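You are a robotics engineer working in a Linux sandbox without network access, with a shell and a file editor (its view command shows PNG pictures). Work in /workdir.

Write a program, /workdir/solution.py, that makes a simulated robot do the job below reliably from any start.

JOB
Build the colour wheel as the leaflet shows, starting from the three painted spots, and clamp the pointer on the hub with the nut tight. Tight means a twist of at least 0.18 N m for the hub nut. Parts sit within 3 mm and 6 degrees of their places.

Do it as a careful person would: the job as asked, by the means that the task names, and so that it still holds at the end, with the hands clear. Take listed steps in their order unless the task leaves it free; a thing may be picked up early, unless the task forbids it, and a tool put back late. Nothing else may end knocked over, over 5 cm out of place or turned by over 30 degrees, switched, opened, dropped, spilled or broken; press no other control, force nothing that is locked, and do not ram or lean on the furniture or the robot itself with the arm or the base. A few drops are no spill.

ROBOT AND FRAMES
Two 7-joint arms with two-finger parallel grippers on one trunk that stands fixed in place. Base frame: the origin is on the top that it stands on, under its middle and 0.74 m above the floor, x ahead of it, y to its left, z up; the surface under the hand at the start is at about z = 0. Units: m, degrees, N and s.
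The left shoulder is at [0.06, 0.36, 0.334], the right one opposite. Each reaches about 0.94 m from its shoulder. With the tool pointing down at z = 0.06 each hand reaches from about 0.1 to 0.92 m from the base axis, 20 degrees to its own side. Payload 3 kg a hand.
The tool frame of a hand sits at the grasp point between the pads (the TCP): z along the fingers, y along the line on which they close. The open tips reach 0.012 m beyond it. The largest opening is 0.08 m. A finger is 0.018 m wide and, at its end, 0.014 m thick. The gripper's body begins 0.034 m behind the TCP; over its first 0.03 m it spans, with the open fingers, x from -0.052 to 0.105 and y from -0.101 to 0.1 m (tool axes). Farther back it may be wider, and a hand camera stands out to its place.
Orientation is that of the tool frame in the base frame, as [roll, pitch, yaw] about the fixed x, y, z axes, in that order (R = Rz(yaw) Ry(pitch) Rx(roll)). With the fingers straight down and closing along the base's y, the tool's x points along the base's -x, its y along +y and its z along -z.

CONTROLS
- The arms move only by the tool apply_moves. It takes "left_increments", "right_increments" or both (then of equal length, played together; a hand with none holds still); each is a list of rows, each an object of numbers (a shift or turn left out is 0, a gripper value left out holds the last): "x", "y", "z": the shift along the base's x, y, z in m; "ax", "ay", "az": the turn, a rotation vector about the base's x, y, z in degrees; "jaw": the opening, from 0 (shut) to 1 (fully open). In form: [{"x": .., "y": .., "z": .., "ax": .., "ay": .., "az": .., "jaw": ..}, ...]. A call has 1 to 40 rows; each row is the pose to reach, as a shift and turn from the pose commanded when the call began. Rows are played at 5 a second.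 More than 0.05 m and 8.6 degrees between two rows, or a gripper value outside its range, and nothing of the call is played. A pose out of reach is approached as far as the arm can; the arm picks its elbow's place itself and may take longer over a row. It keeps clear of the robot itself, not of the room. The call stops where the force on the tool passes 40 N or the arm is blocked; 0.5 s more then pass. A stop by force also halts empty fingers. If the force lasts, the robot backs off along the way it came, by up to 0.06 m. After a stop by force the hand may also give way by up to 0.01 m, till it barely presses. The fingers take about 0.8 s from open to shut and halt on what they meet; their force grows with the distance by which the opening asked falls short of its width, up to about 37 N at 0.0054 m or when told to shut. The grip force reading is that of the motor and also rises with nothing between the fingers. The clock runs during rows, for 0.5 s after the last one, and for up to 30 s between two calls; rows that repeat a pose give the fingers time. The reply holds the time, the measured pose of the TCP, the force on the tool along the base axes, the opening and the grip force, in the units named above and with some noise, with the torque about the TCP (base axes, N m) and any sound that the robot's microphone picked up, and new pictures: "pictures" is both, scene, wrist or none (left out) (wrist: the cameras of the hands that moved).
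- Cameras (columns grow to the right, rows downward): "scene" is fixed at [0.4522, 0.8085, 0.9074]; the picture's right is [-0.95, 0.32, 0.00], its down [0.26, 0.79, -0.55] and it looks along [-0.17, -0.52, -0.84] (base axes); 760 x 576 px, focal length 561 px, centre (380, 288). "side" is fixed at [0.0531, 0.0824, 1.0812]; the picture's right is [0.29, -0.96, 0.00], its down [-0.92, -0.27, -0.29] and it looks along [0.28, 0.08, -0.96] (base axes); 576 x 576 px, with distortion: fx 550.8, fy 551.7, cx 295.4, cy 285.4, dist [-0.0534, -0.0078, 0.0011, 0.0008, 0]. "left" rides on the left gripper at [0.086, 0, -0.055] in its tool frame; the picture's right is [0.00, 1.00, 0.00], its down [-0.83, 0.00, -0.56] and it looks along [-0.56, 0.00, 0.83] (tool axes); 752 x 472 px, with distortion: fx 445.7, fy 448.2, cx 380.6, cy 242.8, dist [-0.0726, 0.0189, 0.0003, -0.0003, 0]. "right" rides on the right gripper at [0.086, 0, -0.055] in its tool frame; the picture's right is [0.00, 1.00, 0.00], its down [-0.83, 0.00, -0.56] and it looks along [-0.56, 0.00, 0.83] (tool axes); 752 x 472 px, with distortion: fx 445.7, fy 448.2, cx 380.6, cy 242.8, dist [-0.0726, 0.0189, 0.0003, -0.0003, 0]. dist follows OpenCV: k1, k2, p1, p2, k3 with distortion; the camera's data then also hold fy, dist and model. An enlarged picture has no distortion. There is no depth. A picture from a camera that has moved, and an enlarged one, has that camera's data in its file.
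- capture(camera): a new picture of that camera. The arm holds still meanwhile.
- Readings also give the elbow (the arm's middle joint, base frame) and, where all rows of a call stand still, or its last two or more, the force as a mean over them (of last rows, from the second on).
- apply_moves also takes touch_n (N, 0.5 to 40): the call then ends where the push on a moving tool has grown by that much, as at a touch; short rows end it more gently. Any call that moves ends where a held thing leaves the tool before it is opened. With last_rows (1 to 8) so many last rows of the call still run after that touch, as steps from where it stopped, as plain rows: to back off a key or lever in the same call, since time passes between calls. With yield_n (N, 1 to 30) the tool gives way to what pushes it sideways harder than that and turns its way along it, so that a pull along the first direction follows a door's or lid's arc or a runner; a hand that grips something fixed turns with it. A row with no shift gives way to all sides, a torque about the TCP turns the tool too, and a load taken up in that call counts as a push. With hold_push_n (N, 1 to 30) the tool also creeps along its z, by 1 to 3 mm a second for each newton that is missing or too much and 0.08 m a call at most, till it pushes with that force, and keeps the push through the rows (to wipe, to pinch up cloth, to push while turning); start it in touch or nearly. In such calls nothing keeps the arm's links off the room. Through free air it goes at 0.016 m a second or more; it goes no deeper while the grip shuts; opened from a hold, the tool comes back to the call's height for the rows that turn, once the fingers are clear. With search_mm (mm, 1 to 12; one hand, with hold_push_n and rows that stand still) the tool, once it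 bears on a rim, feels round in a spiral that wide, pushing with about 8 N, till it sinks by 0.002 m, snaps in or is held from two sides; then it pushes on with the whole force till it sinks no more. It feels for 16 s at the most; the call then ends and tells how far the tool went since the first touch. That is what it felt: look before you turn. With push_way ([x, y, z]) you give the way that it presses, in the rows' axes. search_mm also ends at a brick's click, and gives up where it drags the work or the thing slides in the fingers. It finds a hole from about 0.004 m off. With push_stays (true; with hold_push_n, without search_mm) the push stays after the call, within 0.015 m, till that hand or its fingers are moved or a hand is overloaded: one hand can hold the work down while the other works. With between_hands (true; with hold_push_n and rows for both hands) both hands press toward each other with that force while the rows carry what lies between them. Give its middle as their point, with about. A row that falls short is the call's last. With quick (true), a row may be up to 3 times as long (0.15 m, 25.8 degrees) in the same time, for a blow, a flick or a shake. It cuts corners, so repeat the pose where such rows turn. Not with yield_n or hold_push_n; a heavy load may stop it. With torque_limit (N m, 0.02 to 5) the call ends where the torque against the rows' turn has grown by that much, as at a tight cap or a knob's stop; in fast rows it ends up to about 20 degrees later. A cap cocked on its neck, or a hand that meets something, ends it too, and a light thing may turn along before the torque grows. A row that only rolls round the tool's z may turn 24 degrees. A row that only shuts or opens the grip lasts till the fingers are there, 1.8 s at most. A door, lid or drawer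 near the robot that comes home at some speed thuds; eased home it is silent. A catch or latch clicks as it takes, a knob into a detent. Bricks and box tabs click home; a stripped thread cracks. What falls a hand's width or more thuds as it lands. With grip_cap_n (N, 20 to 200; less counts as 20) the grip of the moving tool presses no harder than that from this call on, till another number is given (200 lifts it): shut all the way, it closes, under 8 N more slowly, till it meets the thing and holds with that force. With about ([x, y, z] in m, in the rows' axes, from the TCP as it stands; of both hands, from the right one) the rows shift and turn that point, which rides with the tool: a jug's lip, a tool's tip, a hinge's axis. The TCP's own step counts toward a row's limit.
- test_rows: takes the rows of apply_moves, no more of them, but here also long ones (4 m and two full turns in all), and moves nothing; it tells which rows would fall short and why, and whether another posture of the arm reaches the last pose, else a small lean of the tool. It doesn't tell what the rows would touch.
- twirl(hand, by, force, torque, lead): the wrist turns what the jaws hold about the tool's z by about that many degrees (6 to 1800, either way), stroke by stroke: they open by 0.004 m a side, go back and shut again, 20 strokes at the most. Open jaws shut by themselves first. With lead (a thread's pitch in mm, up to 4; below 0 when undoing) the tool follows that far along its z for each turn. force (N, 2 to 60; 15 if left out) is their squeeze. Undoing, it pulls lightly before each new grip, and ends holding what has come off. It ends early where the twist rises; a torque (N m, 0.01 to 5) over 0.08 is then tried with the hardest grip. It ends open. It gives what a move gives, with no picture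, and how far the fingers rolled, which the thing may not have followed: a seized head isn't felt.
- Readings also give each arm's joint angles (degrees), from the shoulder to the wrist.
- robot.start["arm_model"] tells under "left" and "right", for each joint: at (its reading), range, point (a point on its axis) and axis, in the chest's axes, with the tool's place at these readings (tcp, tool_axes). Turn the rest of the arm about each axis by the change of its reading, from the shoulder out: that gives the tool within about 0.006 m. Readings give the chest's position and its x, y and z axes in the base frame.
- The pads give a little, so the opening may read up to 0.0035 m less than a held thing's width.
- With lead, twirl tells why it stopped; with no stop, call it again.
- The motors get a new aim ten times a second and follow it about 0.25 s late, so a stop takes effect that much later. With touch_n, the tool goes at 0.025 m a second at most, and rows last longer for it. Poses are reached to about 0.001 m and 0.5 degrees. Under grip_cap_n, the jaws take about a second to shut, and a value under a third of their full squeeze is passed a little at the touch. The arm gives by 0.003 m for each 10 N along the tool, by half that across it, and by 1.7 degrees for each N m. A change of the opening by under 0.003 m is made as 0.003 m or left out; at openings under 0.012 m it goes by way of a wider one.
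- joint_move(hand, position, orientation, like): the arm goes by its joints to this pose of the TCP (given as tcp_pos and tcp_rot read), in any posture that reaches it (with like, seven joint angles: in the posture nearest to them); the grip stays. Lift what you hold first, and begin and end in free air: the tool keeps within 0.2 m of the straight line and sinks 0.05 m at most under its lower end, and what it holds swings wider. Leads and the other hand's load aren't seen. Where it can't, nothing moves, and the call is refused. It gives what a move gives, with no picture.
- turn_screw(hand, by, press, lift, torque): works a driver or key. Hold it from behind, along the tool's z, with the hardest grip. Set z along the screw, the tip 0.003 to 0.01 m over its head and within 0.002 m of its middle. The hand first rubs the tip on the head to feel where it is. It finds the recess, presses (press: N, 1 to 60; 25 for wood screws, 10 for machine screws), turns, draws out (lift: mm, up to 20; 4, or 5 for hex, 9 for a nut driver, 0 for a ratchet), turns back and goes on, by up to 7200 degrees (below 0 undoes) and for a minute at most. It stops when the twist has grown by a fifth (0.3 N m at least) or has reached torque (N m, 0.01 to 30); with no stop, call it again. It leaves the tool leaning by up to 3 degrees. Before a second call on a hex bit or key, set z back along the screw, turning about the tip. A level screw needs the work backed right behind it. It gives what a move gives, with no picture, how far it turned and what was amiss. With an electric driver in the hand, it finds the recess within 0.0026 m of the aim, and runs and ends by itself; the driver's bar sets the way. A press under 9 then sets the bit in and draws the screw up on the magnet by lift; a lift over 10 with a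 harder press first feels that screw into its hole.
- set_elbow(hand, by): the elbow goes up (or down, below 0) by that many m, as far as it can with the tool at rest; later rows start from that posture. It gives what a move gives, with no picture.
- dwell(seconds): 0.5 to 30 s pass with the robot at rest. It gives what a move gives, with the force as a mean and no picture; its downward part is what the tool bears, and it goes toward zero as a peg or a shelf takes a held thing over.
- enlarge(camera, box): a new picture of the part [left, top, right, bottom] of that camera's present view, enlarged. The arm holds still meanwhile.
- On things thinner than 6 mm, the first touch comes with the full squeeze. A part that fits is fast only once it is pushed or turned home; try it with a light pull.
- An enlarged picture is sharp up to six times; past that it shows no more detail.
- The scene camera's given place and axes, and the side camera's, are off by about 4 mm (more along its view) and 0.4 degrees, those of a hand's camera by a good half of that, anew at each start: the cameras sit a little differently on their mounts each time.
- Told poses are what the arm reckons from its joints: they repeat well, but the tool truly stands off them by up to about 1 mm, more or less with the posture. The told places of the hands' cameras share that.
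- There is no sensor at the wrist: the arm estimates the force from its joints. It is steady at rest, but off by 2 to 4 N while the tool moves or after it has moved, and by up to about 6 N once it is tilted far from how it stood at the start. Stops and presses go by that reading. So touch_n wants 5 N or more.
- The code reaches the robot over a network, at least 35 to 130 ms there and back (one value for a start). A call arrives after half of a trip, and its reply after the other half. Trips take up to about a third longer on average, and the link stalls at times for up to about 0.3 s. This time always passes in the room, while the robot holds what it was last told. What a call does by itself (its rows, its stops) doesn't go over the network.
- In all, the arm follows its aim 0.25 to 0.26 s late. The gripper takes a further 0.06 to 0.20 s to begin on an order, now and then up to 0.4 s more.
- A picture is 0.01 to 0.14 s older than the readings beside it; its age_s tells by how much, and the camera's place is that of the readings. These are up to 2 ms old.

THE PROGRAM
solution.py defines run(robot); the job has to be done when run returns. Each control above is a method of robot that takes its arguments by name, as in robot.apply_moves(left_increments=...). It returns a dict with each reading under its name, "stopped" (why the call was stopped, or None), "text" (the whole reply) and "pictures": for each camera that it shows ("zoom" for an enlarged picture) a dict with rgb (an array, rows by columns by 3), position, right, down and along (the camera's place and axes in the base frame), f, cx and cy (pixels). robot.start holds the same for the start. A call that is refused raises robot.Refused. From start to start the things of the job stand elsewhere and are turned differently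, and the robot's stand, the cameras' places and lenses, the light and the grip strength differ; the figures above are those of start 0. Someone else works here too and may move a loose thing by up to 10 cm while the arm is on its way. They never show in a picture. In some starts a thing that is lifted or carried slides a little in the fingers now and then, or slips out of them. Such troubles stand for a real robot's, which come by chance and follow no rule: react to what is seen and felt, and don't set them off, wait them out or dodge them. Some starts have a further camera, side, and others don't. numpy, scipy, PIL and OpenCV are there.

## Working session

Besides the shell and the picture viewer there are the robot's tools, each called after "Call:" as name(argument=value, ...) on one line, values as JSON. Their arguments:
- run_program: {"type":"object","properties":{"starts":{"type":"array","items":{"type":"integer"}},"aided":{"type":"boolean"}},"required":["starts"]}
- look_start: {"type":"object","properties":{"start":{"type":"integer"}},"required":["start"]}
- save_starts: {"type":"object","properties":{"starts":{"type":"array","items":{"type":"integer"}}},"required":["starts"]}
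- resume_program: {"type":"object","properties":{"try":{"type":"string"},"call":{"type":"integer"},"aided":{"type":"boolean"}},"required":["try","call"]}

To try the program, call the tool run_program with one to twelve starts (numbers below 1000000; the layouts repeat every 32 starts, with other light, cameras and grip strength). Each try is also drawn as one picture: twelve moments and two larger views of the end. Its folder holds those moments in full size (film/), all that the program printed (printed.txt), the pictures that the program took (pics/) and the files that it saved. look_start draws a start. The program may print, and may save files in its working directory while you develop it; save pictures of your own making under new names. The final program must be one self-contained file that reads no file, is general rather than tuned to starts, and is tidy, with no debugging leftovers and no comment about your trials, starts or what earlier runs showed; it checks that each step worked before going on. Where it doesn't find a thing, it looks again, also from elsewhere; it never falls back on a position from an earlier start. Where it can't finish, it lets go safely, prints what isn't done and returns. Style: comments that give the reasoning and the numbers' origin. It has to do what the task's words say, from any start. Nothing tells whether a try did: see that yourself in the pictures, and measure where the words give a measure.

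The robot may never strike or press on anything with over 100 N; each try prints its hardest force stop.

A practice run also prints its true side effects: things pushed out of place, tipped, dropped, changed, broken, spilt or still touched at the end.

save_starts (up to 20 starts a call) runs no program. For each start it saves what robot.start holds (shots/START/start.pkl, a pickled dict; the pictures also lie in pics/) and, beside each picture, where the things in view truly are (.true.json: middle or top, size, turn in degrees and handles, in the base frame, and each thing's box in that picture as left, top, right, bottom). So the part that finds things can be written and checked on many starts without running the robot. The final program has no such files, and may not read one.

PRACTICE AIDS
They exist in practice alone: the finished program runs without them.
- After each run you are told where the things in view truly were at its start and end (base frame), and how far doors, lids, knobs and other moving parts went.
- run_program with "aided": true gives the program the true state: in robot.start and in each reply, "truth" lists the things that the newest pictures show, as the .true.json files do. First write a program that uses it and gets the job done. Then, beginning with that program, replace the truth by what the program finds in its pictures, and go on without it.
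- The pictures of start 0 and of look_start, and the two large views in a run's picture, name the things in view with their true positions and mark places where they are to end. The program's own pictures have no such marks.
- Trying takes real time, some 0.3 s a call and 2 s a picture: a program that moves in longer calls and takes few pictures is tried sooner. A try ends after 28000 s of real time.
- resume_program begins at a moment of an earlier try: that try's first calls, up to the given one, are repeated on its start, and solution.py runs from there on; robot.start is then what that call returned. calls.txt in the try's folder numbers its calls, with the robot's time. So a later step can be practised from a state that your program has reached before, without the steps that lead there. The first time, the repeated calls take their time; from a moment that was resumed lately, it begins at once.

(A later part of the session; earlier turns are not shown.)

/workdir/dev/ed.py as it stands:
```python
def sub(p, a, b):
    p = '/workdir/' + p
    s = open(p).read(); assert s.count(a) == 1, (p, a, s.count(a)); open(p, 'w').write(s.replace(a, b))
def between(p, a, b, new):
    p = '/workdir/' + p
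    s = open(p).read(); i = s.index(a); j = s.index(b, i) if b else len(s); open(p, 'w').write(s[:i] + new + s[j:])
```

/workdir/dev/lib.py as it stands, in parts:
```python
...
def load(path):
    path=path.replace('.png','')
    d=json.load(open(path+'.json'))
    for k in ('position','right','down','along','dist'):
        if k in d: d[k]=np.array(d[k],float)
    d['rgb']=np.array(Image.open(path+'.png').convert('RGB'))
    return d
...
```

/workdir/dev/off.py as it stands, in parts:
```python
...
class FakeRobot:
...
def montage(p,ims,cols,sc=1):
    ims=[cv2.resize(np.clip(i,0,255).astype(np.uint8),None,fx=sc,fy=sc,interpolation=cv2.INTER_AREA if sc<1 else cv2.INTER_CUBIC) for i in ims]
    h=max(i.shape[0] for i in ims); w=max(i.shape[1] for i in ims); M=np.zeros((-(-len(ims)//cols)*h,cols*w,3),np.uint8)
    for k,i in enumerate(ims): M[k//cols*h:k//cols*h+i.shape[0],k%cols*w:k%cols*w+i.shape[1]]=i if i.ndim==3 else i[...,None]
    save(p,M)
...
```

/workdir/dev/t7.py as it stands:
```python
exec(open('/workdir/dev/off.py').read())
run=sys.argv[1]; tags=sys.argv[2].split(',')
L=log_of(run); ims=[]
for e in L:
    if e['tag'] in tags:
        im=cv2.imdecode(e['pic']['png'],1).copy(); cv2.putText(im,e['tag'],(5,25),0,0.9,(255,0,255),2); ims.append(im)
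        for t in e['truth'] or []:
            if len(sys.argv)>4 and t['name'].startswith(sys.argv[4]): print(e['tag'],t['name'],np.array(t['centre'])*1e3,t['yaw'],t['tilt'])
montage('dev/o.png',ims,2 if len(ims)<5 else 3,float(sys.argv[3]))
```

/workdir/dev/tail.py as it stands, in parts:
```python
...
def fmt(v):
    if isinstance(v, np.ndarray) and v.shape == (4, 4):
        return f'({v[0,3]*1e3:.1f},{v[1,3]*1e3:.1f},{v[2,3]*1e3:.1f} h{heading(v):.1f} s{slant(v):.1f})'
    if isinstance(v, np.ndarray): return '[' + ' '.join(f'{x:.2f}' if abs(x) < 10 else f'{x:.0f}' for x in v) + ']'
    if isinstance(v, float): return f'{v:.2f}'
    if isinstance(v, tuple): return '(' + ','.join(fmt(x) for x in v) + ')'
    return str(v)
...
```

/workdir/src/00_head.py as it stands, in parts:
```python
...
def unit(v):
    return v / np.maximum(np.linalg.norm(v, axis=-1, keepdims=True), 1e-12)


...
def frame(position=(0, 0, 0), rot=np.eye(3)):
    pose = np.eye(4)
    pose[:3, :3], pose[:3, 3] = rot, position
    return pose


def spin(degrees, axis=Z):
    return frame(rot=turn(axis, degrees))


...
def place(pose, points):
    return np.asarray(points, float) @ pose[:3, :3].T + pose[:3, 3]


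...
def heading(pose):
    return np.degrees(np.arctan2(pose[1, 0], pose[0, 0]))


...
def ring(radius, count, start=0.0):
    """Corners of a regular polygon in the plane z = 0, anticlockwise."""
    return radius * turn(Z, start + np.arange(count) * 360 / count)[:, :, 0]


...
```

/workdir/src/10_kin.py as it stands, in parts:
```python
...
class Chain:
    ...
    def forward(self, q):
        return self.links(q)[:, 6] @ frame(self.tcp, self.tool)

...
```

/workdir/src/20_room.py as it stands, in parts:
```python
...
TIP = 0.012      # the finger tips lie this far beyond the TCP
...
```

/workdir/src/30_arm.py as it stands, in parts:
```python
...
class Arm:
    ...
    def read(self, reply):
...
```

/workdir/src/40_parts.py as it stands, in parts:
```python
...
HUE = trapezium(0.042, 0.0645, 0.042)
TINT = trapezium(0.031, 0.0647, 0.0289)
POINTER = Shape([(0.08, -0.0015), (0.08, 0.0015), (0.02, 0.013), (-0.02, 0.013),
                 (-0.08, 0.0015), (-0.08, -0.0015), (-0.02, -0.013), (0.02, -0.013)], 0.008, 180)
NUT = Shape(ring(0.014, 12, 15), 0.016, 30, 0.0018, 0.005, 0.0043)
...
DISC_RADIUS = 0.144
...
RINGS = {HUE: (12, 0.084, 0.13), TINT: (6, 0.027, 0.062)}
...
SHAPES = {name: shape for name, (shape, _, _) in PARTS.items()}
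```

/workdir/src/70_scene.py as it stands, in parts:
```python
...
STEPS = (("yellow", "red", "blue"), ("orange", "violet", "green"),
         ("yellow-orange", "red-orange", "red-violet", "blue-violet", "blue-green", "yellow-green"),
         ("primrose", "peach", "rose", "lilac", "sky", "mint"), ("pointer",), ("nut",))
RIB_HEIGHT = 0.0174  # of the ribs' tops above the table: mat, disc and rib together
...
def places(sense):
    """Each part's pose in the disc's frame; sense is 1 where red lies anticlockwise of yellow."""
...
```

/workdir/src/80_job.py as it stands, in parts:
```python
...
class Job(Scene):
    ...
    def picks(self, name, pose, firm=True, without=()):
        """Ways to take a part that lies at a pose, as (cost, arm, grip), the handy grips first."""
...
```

View /workdir/runs/037_start27/film.png

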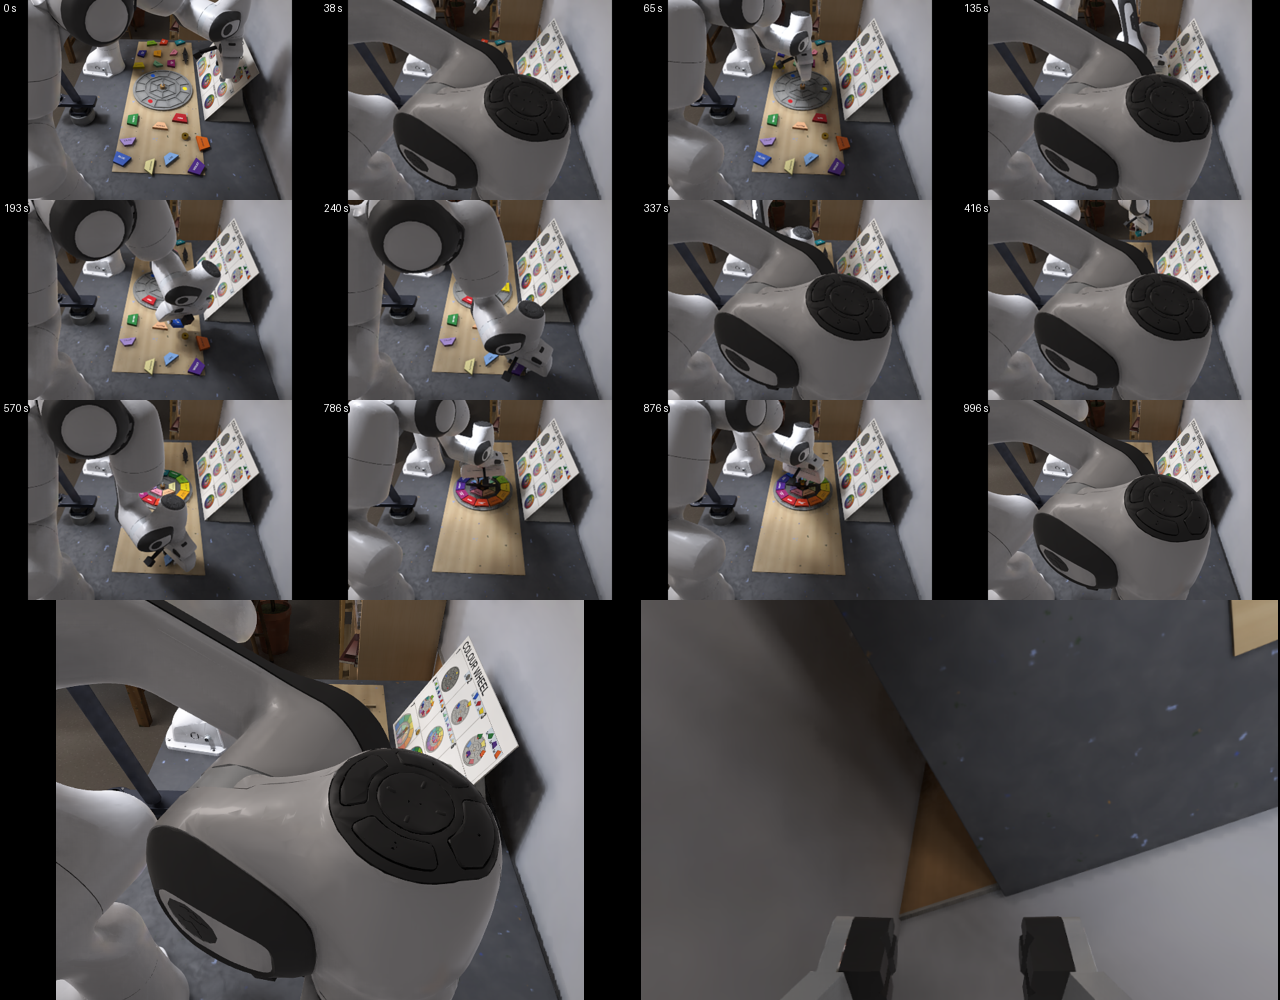

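```bash
cd /workdir && awk '$1>=490 && $1<=520' runs/037_start4/notes.txt | grep -v -E " (refusal|split|state|disc) " | cut -c1-220 | head -20; echo; awk '$1>=40 && $1<=52' runs/037_start4/notes.txt | grep -E "red |SETBACK|down|shut" | cut -c1-220; echo; awk '$1>=124 && $1<=140' runs/037_start15/notes.txt | grep -E "=violet |SETBACK|down|shut" | cut -c1-220
```

```text
490 904s c122 in left=1.09 off=[0.78 -0.31 -1.10 -0.11 0.03 0.23] force=[1.10 -1.70 4.00] q=[48 53 27 90 -30 45 -122]
493 908s c122 check name=sky q=1.00 pose=(280.6,293.0,26.6 h119.4 s0.7) lift=0.93 d=[-0.07 -0.58 0.61 -0.60 0.61 -0.09] close=True TRUE err [-0.29 1.01 0.07] yaw -0.6 tilt 0
493 908s c122 plan name=mint arm=left cost=30.00 firm=True
498 919s c123 part name=mint pose=(265.1,455.7,18.0 h0.2 s0.6) cost=-0.08 q=1.19 tone=(124.34,0.28) TRUE err [0.13 0.63 0.45] yaw 0.2 tilt 0
498 919s c123 pick name=mint pose=(265.1,455.7,18.0 h0.2 s0.0) TRUE err [0.10 0.69 0.45] yaw 0.2 tilt 0
500 923s c123 down off=[-0.66 0.10 0.22 0.12 -0.10 -0.09] q=[-44 23 1.00 152 -148 -13 -165]
501 924s c123 shut d=-1.30 force=[-1.40 -0.50 0.40]
504 929s c123 held name=mint q=1.00 pose=(325.0,292.8,76.6 h59.1 s1.2) first=0 d=[0.52 -0.38 -0.26 -1.36 0.08 -0.13] TRUE err [-0.92 0.69 1.06] yaw 0.1 tilt 0
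505 930s c123 align off=[0.36 0.51 0.13 0.07 0.06 -0.21]
506 931s c123 held name=mint q=1.00 pose=(325.9,291.7,40.9 h59.6 s0.6) first=0 d=[0.09 -0.46 -0.10 0.80 -0.09 0.05] TRUE err [-0.14 0.73 0.36] yaw -0.4 tilt 1
507 932s c123 align off=[-0.73 -0.44 0.17 -0.05 -0.08 -0.13]
508 933s c123 in left=0.31 off=[0.67 -0.17 -0.20 -0.04 -0.08 -0.22] force=[-1.10 -0.90 1.00] q=[-21 18 18 156 -142 0.20 -72]
511 937s c124 check name=mint q=1.00 pose=(325.6,292.9,25.9 h59.8 s1.6) lift=-0.06 d=[0.37 -0.00 -0.59 0.55 1.46 0.28] close=True TRUE err [-0.50 0.77 -0.59] yaw -0.2 tilt 0
512 948s c130 drag name=lilac arm=left shift=[32 -32 0.00] tool=(127.6,-110.6,29.1 h172.0 s0.0)
514 950s c130 part name=lilac pose=(126.7,-62.1,16.3 h-35.8 s6.5) cost=-1.49 q=1.19 tone=(-97.57,0.30) TRUE err [-0.55 0.93 0.83] yaw 0.2 tilt 7
514 950s c130 part name=nut pose=(240.9,-20.2,19.0 h-1.8 s1.0) cost=-1.54 q=1.18 tone=(41.15,0.61)
514 950s c130 pick name=lilac pose=(126.7,-62.1,16.3 h-35.8 s6.5) TRUE err [-0.55 0.93 0.83] yaw 0.2 tilt 7
517 956s c130 dragged off=[1.11 -1.68 13 -0.00 0.10 0.20] force=[-5.00 3.00 10]
519 958s c131 part name=nut pose=(240.8,-20.6,19.0 h-2.4 s0.9) cost=-1.47 q=1.17 tone=(40.88,0.61)
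519 958s c131 SETBACK why=the lilac is not where it was

41 112s c50 part name=red pose=(344.7,45.7,17.4 h-0.2 s0.4) cost=-1.54 q=1.20 tone=(-3.92,0.68) TRUE err [-0.34 0.64 -0.10] yaw -0.2 tilt 0
41 112s c50 pick name=red pose=(344.7,45.7,17.4 h-0.2 s0.0) TRUE err [-0.34 0.69 -0.10] yaw -0.2 tilt 0
43 116s c50 down off=[0.59 -0.24 -0.80 0.20 -0.10 -0.11] q=[54 28 0.90 136 -2.00 16 -34]
44 117s c50 shut d=-42.00 force=[0.60 -0.20 0.90]
45 118s c50 SETBACK why=the fingers did not close on the red
50 130s c55 part name=red pose=(435.1,76.7,21.7 h-0.5 s13.1) cost=0.23 q=1.05 tone=(-3.77,0.74) TRUE err [-2.56 -0.82 4.32] yaw -0.5 tilt 0
50 130s c56 plan name=red arm=right cost=89.97 firm=False

126 243s c61 part name=violet pose=(475.5,-102.0,17.4 h4.8 s0.6) cost=-1.44 q=1.20 tone=(-97.21,0.52) TRUE err [-0.50 0.93 -0.13] yaw -0.2 tilt 0
126 243s c61 pick name=violet pose=(475.5,-102.0,17.4 h4.8 s0.0) TRUE err [-0.52 0.99 -0.13] yaw -0.2 tilt 0
128 247s c61 down off=[-0.65 -0.78 -0.43 -0.20 -0.10 0.15] q=[36 27 -3.20 137 6.10 16 -68]
129 248s c61 shut d=-42.00 force=[0.80 0.40 0.00]
130 249s c61 SETBACK why=the fingers did not close on the violet
135 261s c66 part name=violet pose=(448.8,-50.2,18.6 h4.5 s4.2) cost=1.15 q=1.20 tone=(-101.16,0.49) TRUE err [-1.10 0.28 1.07] yaw -0.5 tilt 0
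135 261s c66 plan name=violet arm=right cost=0.00 firm=True
138 270s c67 part name=violet pose=(448.9,-49.3,17.7 h4.9 s0.5) cost=-1.29 q=1.20 tone=(-95.44,0.56) TRUE err [-1.04 0.81 0.16] yaw -0.1 tilt 0
138 270s c67 pick name=violet pose=(448.9,-49.3,17.7 h4.9 s0.0) TRUE err [-1.05 0.75 0.16] yaw -0.1 tilt 0
140 273s c67 down off=[0.63 0.31 0.16 0.00 0.20 -0.11] q=[59 30 -16 134 26 19 105]
```

```bash
cd /workdir && for s in 2 17 28 4; do echo == $s; grep -E " (drag|dragged|put) |stopped.*40" runs/037_start$s/notes.txt | cut -c1-200; done
```

```text
== 2
88 194s c57 put name=yellow pose=(384.6,-20.0,17.6 h0.0 s0.0) left=0.15 TRUE err [-4.36 0.00 0.07] yaw 0.0 tilt 0
303 582s c128 drag name=blue-violet arm=left shift=[45 0.00 0.00] tool=(216.0,539.3,32.1 h156.0 s0.0)
311 609s c138 drag name=blue-violet arm=left shift=[45 0.00 0.00] tool=(197.7,545.2,28.5 h180.0 s0.0)
319 636s c148 drag name=blue-violet arm=left shift=[45 0.00 0.00] tool=(237.5,478.3,27.0 h76.0 s0.0)
324 645s c149 dragged off=[4.05 -11 0.17 2.50 -0.18 -3.60] force=[5.00 -11 23]
== 17
59 146s c57 drag name=blue arm=left shift=[45 0.00 0.00] tool=(264.4,-258.1,29.3 h76.0 s0.0)
64 154s c59 dragged off=[-2.42 -1.66 0.52 0.90 -0.10 0.10] force=[-4.70 1.00 9.50]
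115 242s c70 put name=yellow pose=(405.7,0.0,17.6 h0.0 s0.0) left=2.55 TRUE err [-0.25 0.00 0.07] yaw 0.0 tilt 0
131 261s c72 stopped why=stopped in row 1 (left hand): the force on the tool passed its limit at 40 N (the readings are from after the stop); the commanded pose is now the measured one
278 490s c91 drag name=blue-violet arm=left shift=[25 0.00 0.00] tool=(199.0,527.1,29.6 h172.0 s0.0)
283 498s c92 dragged off=[1.19 -1.28 1.18 1.20 0.00 0.30] force=[-8.50 0.80 9.50]
350 586s c99 stopped why=stopped in row 1 (left hand): the force on the tool passed its limit at 40 N (the readings are from after the stop); the commanded pose is now the measured one
== 28
77 179s c57 drag name=blue arm=left shift=[45 0.00 0.00] tool=(247.6,-224.3,29.5 h-52.0 s0.0)
82 188s c59 dragged off=[0.48 2.68 1.86 -1.00 -0.00 0.20] force=[-5.10 0.60 11]
309 554s c83 put name=peach pose=(403.6,0.0,18.0 h0.0 s0.0) left=-1.06 TRUE err [-2.40 5.00 0.46] yaw 0.0 tilt 0
== 4
61 154s c59 put name=red pose=(354.5,40.0,17.7 h0.0 s0.0) left=-0.31 TRUE err [-1.49 0.00 0.21] yaw -1.0 tilt 0
93 216s c66 put name=blue pose=(374.4,40.0,18.4 h0.0 s0.0) left=-0.16 TRUE err [-3.56 -1.00 0.88] yaw 0.0 tilt 0
146 333s c82 drag name=yellow arm=left shift=[32 32 0.00] tool=(203.9,511.4,26.8 h-12.0 s0.0)
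151 342s c83 dragged off=[-0.27 0.00 -0.70 -0.20 0.00 0.00] force=[0.10 -0.20 -0.90]
169 379s c88 put name=yellow pose=(373.6,40.0,17.8 h0.0 s0.0) left=-0.38 TRUE err [-1.43 1.00 0.30] yaw 0.0 tilt 0
342 641s c108 stopped why=stopped in row 3 (left hand): the force on the tool passed its limit at 40 N (the readings are from after the stop); the commanded pose is now the measured one
512 948s c130 drag name=lilac arm=left shift=[32 -32 0.00] tool=(127.6,-110.6,29.1 h172.0 s0.0)
517 956s c130 dragged off=[1.11 -1.68 13 -0.00 0.10 0.20] force=[-5.00 3.00 10]
```

```bash
cd /workdir && python3 dev/t7.py 037_start4 514,519,524 0.7 lilac; cp dev/o.png dev/o1.png; awk '$1>=300 && $1<=370' runs/037_start2/notes.txt | grep -E "blue-violet|SETBACK|down|shut|stopped|dragged" | cut -c1-200;  python3 dev/t7.py 037_start2 305,313,321,326 0.7 "blue violet"
```

```text
514 lilac tint tile [128. -63.   9.] -126.0 7
519 lilac tint tile [142. -76.  20.] -120.0 90
524 lilac tint tile [142. -76.  20.] -120.0 90
303 582s c128 drag name=blue-violet arm=left shift=[45 0.00 0.00] tool=(216.0,539.3,32.1 h156.0 s0.0)
305 584s c129 SETBACK why=the blue-violet is not where it was
310 597s c133 part name=blue-violet pose=(180.0,495.9,15.3 h62.2 s4.5) cost=0.76 q=1.18 tone=(-116.30,0.46) TRUE err [0.43 0.11 -0.21] yaw 0.2 tilt 6
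311 609s c138 drag name=blue-violet arm=left shift=[45 0.00 0.00] tool=(197.7,545.2,28.5 h180.0 s0.0)
313 611s c139 SETBACK why=the blue-violet is not where it was
318 624s c143 part name=blue-violet pose=(180.2,495.8,14.6 h62.2 s2.4) cost=0.93 q=1.20 tone=(-116.39,0.45) TRUE err [0.34 -0.40 -0.89] yaw 0.2 tilt 6
319 636s c148 drag name=blue-violet arm=left shift=[45 0.00 0.00] tool=(237.5,478.3,27.0 h76.0 s0.0)
321 637s c149 part name=blue-violet pose=(179.8,496.4,16.3 h62.6 s6.9) cost=-0.88 q=1.16 tone=(-115.74,0.43) TRUE err [0.58 0.39 0.82] yaw 0.6 tilt 6
321 637s c149 pick name=blue-violet pose=(179.8,496.4,16.3 h62.6 s6.9) TRUE err [0.58 0.39 0.82] yaw 0.6 tilt 6
323 642s c149 stopped why=stopped in row 5 (left hand): the force on the tool changed by as much as was asked; the commanded pose now lies on the row's line, as far along as the tool got
324 645s c149 stopped why=stopped in row 12 (left hand): the force on the tool passed its limit at 54 N (the readings are from after the stop); the commanded pose is now the measured one
324 645s c149 dragged off=[4.05 -11 0.17 2.50 -0.18 -3.60] force=[5.00 -11 23]
326 647s c150 part name=blue-violet pose=(194.9,497.5,17.4 h64.8 s0.6) cost=0.84 q=1.16 tone=(-116.06,0.46) TRUE err [0.97 0.53 -0.12] yaw -0.2 tilt 0
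326 647s c150 pick name=blue-violet pose=(194.9,497.5,17.4 h64.8 s0.0) TRUE err [0.93 0.48 -0.12] yaw -0.2 tilt 0
326 647s c150 plan name=blue-violet arm=left cost=119.97 firm=False
329 652s c151 part name=blue-violet pose=(194.3,497.1,16.9 h64.5 s0.5) cost=-1.47 q=1.20 tone=(-114.97,0.55) TRUE err [0.28 0.10 -0.57] yaw -0.5 tilt 0
329 652s c151 pick name=blue-violet pose=(194.3,497.1,16.9 h64.5 s0.0) TRUE err [0.32 0.07 -0.57] yaw -0.5 tilt 0
331 656s c151 down off=[-0.01 0.37 -0.59 0.06 -0.00 -0.24] q=[-38 24 -23 157 -137 -15 -38]
332 657s c151 shut d=-1.82 force=[0.30 0.30 -0.20]
334 661s c152 stopped why=stopped (left hand): the held thing left the tool; the commanded pose is now the measured one
334 661s c152 SETBACK why=a part slipped out of the fingers
339 670s c156 part name=blue-violet pose=(282.7,534.7,19.7 h65.7 s5.5) cost=0.56 q=1.13 tone=(-116.44,0.49) TRUE err [1.35 -1.22 2.27] yaw -0.3 tilt 0
339 670s c156 plan name=blue-violet arm=left cost=0.00 firm=True
342 680s c157 part name=blue-violet pose=(283.0,536.1,17.6 h66.2 s1.5) cost=-1.61 q=1.20 tone=(-116.70,0.60) TRUE err [0.89 0.24 0.07] yaw 0.2 tilt 0
342 680s c157 pick name=blue-violet pose=(283.0,536.1,17.6 h66.2 s0.0) TRUE err [1.03 0.14 0.07] yaw 0.2 tilt 0
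344 683s c157 down off=[0.29 0.60 -0.63 -0.20 0.30 -0.05] q=[-25 25 -23 147 -138 -13 68]
345 685s c157 shut d=-1.10 force=[-0.10 0.90 0.70]
348 692s c157 held name=blue-violet q=1.00 pose=(262.4,253.6,78.6 h149.8 s0.2) first=0 d=[0.10 -0.37 -1.09 -0.19 -0.23 -0.13] TRUE err [0.37 0.63 0.11] yaw -0.2 tilt 0
350 694s c157 held name=blue-violet q=1.00 pose=(263.0,253.6,40.5 h149.8 s0.2) first=0 d=[-0.08 -0.41 -0.05 0.20 0.02 0.06] TRUE err [0.94 0.55 -0.03] yaw -0.2 tilt 0
355 700s c157 check name=blue-violet q=1.00 pose=(262.1,253.6,25.7 h149.8 s0.3) lift=0.21 d=[0.41 0.60 -0.03 -0.35 -0.11 -0.02] close=True TRUE err [0.10 0.58 -0.79] yaw -0.2 tilt 0
357 705s c157 check name=blue-violet q=0.97 pose=(261.7,252.8,26.5 h149.9 s0.2) lift=-0.25 d=[0.48 0.40 -0.26 0.01 0.04 -0.05] close=False TRUE err [-0.29 -0.17 0.00] yaw -0.1 tilt 0
362 713s c158 down off=[-0.34 -0.25 0.11 0.12 -0.31 0.17] q=[61 47 8.90 95 -13 46 -23]
363 714s c158 shut d=-1.20 force=[-1.30 0.80 0.30]
365 716s c158 stopped why=stopped (left hand): the held thing left the tool; the commanded pose is now the measured one
365 716s c158 SETBACK why=a part slipped out of the fingers
305 blue violet hue tile [180. 496.   9.] -28.0 6
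313 blue violet hue tile [180. 496.   9.] -28.0 6
321 blue violet hue tile [180. 496.   9.] -28.0 6
326 blue violet hue tile [194. 497.  11.] -25.0 0
```

View /workdir/dev/o1.png

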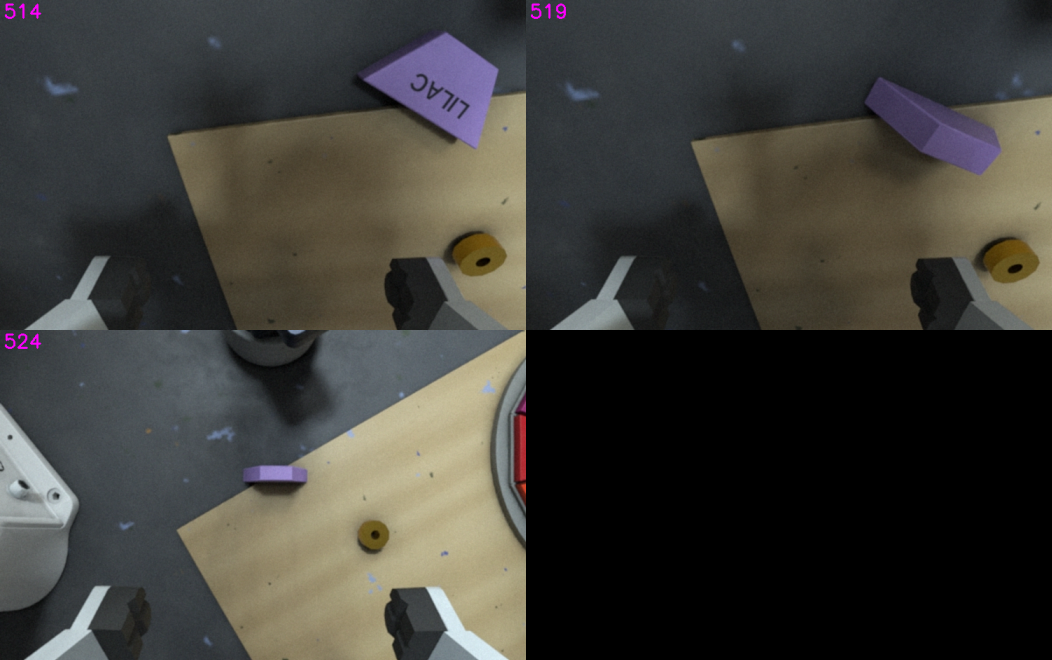

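View /workdir/dev/o.png

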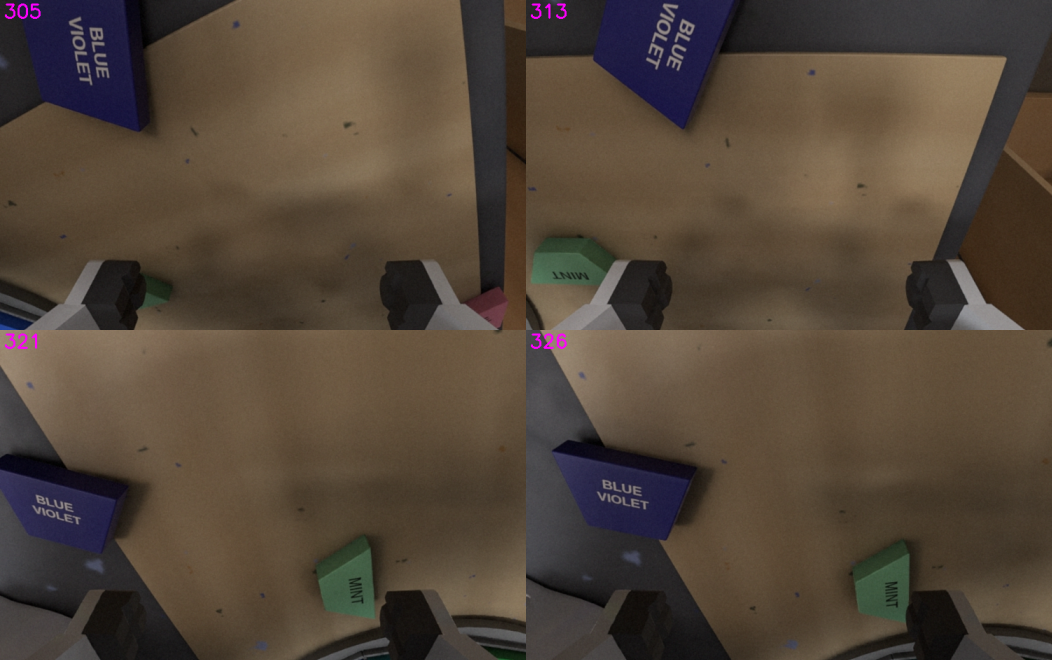

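```bash
cd /workdir && cat dev/t1.py; ls shots/3; python3 - <<'E'
import json,glob
for f in glob.glob('/workdir/shots/3/**/*.true.json',recursive=True):
    d=json.load(open(f)); d=d if isinstance(d,list) else d.get('things',d)
    print(f,[t['name'] for t in d])
E
```

```text
exec(open('dev/off.py').read())
print({k:len(v) for k,v in enumerate(GRIPS.values())})
for run in sys.argv[1:]:
    sts=pickle.load(open(f'runs/{run}/states.pkl','rb'))
    k=next(k for k,s in sorted(sts.items()) if len(s['seated'])==2 and s['arms'][0]['load'] is None)
    job=job_at(run,k); t=time.time()
    print(run,k,fmt(job.loose['yellow']),[(round(c),a.side,round(g.cost)) for c,a,g in itertools.islice(job.picks('yellow',job.loose['yellow'],False),3)])
    d=job.drags('yellow'); print(round(time.time()-t,1),[(fmt(s[:2]*1e3),o) for s,o in d[:6]])
    for s,o in d[:2]:
        t=time.time(); p=next(job.presses('yellow',s),None); print('  ',p and (p[0].side,fmt(p[1])),round(time.time()-t,1))
pics
start.pkl
/workdir/shots/3/pics/000_side.true.json ['colour wheel disc', 'primrose tint tile', 'peach tint tile', 'rose tint tile', 'lilac tint tile', 'sky tint tile', 'mint tint tile', 'yellow hue tile', 'yellow orange hue tile', 'orange hue tile', 'red orange hue tile', 'red hue tile', 'red violet hue tile', 'violet hue tile', 'blue violet hue tile', 'blue hue tile']
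/workdir/shots/3/pics/000_scene.true.json ['colour wheel disc', 'primrose tint tile', 'peach tint tile', 'rose tint tile', 'lilac tint tile', 'sky tint tile', 'mint tint tile', 'yellow hue tile', 'yellow orange hue tile', 'orange hue tile', 'red orange hue tile', 'red hue tile', 'red violet hue tile', 'violet hue tile', 'blue violet hue tile', 'blue hue tile']
/workdir/shots/3/pics/000_right.true.json ['colour wheel disc', 'primrose tint tile', 'peach tint tile', 'rose tint tile', 'lilac tint tile', 'sky tint tile', 'mint tint tile', 'yellow hue tile', 'yellow orange hue tile', 'orange hue tile', 'red orange hue tile', 'red hue tile', 'red violet hue tile', 'violet hue tile', 'blue violet hue tile', 'blue hue tile']
/workdir/shots/3/pics/000_left.true.json ['colour wheel disc', 'primrose tint tile', 'peach tint tile', 'rose tint tile', 'lilac tint tile', 'sky tint tile', 'mint tint tile', 'yellow hue tile', 'yellow orange hue tile', 'orange hue tile', 'red orange hue tile', 'red hue tile', 'red violet hue tile', 'violet hue tile', 'blue violet hue tile', 'blue hue tile']
```

```bash
cd /workdir && cp src/60_grips.py dev/60_old.py && cat > src/60_grips.py <<'E'
# ---------------------------------------------------------------------------- grips

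@dataclass(eq=False)
class Grip:
    tool: np.ndarray  # the tool's pose in the part's frame
    width: float
    cost: float
    firm: bool        # on two parallel faces, near the middle: good enough to fit the part with


def grip_lines(shape):
    """Lines on which the fingers can close, as (direction, shifts of the line sideways, cost)."""
    ends = np.stack([shape.top, np.roll(shape.top, -1, 0)], 1)
    normals = unit(np.cross(ends[:, 1] - ends[:, 0], Z))
    for i, j in itertools.permutations(range(len(ends)), 2):
        if normals[i] @ normals[j] < -0.999:  # two parallel sides
            half = np.abs(ends[[i, j]] @ np.cross(Z, normals[i])).max(1).min()
            shifts = np.arange(-3, 4) * 0.006 if shape in RINGS else np.zeros(1)
            yield normals[i], shifts[np.abs(shifts) < half - 0.002], 0
        # Two outermost corners will do to move a tile: the pads press along the line between them.
        closing = unit(shape.top[i] - shape.top[j])
        reach = shape.top @ closing
        if shape in RINGS and reach.argmax() == i and reach.argmin() == j:
            yield closing, shape.top[i] @ np.cross(Z, closing) + np.array([0, -0.004, 0.004]), 60


def list_grips(shape, depth):
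    """All grips on a part, the best first. The hand may lean about the line on which it closes.

    depth is how far the finger tips go down the sides where there is little room below.
    """
    grips = []
    for closing, shifts, extra in grip_lines(shape):
        sideways, reach = np.cross(Z, closing), shape.top @ closing
        for shift, lean in itertools.product(shifts, (0, -10, 10, -20, 20)):
            off = abs(shift - shifts.mean())
            firm = not extra and off < 0.013
            lowest = TIP * np.cos(np.radians(lean)) + 0.009 * abs(np.sin(np.radians(lean)))
            for k, down in enumerate([depth] if firm else [shape.thickness - 0.003, depth]):
                middle = shift * sideways + (reach.min() + reach.max()) / 2 * closing + (lowest - down) * Z
                tool = frame(middle, np.array([sideways, closing, -Z]).T) @ spin(lean, Y)
                grips.append(Grip(tool, np.ptp(reach), extra + 4000 * off + 3 * abs(lean) + 20 * k, firm))
    return sorted(grips, key=lambda grip: grip.cost)


# A seated tile stands 8.8 mm above the ribs, so the tips may go 7 mm down its sides. On a tint
# they go less far, or the thick part of the inner finger would meet the stud.
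GRIPS = {shape: list_grips(shape, depth)
         for shape, depth in ((HUE, 0.0065), (TINT, 0.0055), (POINTER, 0.007), (NUT, 0.008))}


E
cat > dev/t10.py <<'E'
exec(open('dev/off.py').read())
import json
ref=pickle.load(open('runs/037_start27/states.pkl','rb')); ref=ref[max(ref)]
def layout(n):
    job=Job(FakeRobot(pickle.load(open(f'shots/{n}/start.pkl','rb'))))
    d=json.load(open(glob.glob(f'shots/{n}/pics/000_scene.true.json')[0])); d=d if isinstance(d,list) else d.get('things',d)
    for a,s in zip(job.arms,ref['arms']): a.rest=a.q=s['rest']; a.opening=0.05; a.pose=a.chain.forward(a.q)[0]
    for t in d:
        c=np.array(t.get('centre',t.get('middle'))); yaw=t.get('yaw',t.get('turn'))+90
        if 'disc' in t['name']: job.disc=frame((c[0],c[1],RIB_HEIGHT))@spin(yaw)
        else:
            name='-'.join(t['name'].split()[:-2]); job.loose[name]=frame((c[0],c[1],max(c[2]+0.0065,0.0165)))@spin(yaw)
    job.places=places(-1); job.leaflet=frame((job.disc[0,3]+0.19,job.disc[1,3],0.004))@spin(25,Y); job.home=heading(job.disc)
    return job
if __name__=='__main__':
  print({k:len(v) for k,v in enumerate(GRIPS.values())})
  for n in map(int,sys.argv[1:]):
    job=layout(n); out=[]; t=time.time()
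    for step in STEPS[:4]:
        for name in step:
            if name in job.loose and not next(job.picks(name,job.loose[name]),None):
                p=job.loose[name]; w=next(job.picks(name,p,False),None); free=w or next(job.picks(name,p,False,job.loose),None)
                r=min(np.linalg.norm((p[:3,3]-a.chain.shoulder)[:2]) for a in job.arms)
                out.append(f"{name} r{r*1e3:.0f} "+(f"{'' if w else 'ALONE '}{free[1].side[0]} w{free[2].width*1e3:.0f} c{free[2].cost:.0f}" if free else 'NONE'))
        for name in step: job.loose.pop(name,None)
    print(n,'; '.join(out),f'[{time.time()-t:.0f}s]',flush=True)
E
(python3 dev/t10.py $(seq 0 15) > dev/a.txt 2>&1 & python3 dev/t10.py $(seq 16 31) > dev/b.txt 2>&1; wait); cat dev/a.txt dev/b.txt
```

```text
{0: 270, 1: 230, 2: 30, 3: 60}
0 yellow r190 l w64 c90 [1s]
1  [0s]
2 yellow r181 l w64 c90; blue-violet r182 l w64 c90 [1s]
3 yellow r128 NONE; blue r174 l w64 c90; orange r547 l w64 c60 [2s]
4 yellow r157 l w64 c90; lilac r305 l w65 c60 [1s]
5  [0s]
6  [0s]
7  [0s]
8 yellow r143 NONE; blue-violet r155 l w68 c90 [2s]
9  [0s]
10 yellow r181 l w64 c90 [1s]
11 yellow r181 l w64 c90 [1s]
12 yellow r181 l w64 c90 [1s]
13 yellow r181 l w64 c90 [1s]
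14  [0s]
15  [0s]
{0: 270, 1: 230, 2: 30, 3: 60}
16  [0s]
17 blue r184 r w68 c90 [1s]
18 yellow r181 l w64 c90 [1s]
19  [0s]
20 yellow r175 l w64 c90 [1s]
21  [0s]
22  [0s]
23 yellow r124 NONE [2s]
24 yellow r181 l w64 c90 [1s]
25 yellow r123 NONE [1s]
26 orange r499 l w64 c60 [0s]
27  [0s]
28 blue r179 r w64 c90 [1s]
29  [0s]
30 yellow r176 l w64 c90; orange r318 l w64 c60 [1s]
31 lilac r348 l w56 c60 [0s]
```

```bash
cd /workdir && cat > dev/e1.py <<'E'
exec(open('dev/ed.py').read())
sub('src/60_grips.py', '''            half = np.abs(ends[[i, j]] @ np.cross(Z, normals[i])).max(1).min()
            shifts = np.arange(-3, 4) * 0.006 if shape in RINGS else np.zeros(1)
            yield normals[i], shifts[np.abs(shifts) < half - 0.002], 0
''', '''            low, high = np.sort(ends[[i, j]] @ np.cross(Z, normals[i]), 1).T
            shifts = np.arange(-3, 4) * 0.006 if shape in RINGS else np.zeros(1)
            yield normals[i], shifts[(shifts > low.max() + 0.002) & (shifts < high.min() - 0.002)], 0
''')
E
python3 dev/e1.py; cat > dev/t11.py <<'E'
exec(open('dev/t10.py').read().split("if __name__")[0])
print({k:len(v) for k,v in enumerate(GRIPS.values())})
ims=[]
for n in (3,8,23,25):
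    job=layout(n); im=np.full((420,400,3),255,np.uint8)
    P=lambda p:(np.c_[p[:,0]*1000+20,(0.62-p[:,1])*1000]).astype(np.int32)
    c=job.arms[0].chain.shoulder
    for r,col in((0.107,(255,0,0)),(0.138,(255,160,0)),(0.157,(0,160,0))): cv2.polylines(im,[P(c+ring(r,60))],True,col)
    cv2.polylines(im,[P(place(job.disc,ring(DISC_RADIUS,60)))],True,(0,0,0))
    for k,p in job.loose.items():
        cv2.polylines(im,[P(place(p,SHAPES[k].top))],True,(0,0,200)); cv2.putText(im,k,tuple(P(p[None,:3,3])[0].tolist()),0,0.35,(0,0,0))
    cv2.putText(im,str(n),(5,20),0,0.7,(0,0,0)); ims.append(im); print(n,fmt(job.loose['yellow']),fmt(job.disc),c)
montage('dev/o.png',ims,2,1.2)
E
python3 dev/t11.py
```

```text
{0: 270, 1: 230, 2: 10, 3: 60}
3 (182.0,398.0,16.5 h-173.0 s0.0) (352.0,191.0,17.4 h0.0 s0.0) [0.06 0.36 0.33]
8 (197.0,400.0,17.5 h171.0 s0.0) (272.0,208.0,17.4 h180.0 s0.0) [0.06 0.36 0.33]
23 (182.0,380.0,17.5 h89.0 s0.0) (305.0,200.0,17.4 h0.0 s0.0) [0.06 0.36 0.33]
25 (182.0,379.0,16.5 h-90.0 s0.0) (355.0,200.0,17.4 h0.0 s0.0) [0.06 0.36 0.33]
```

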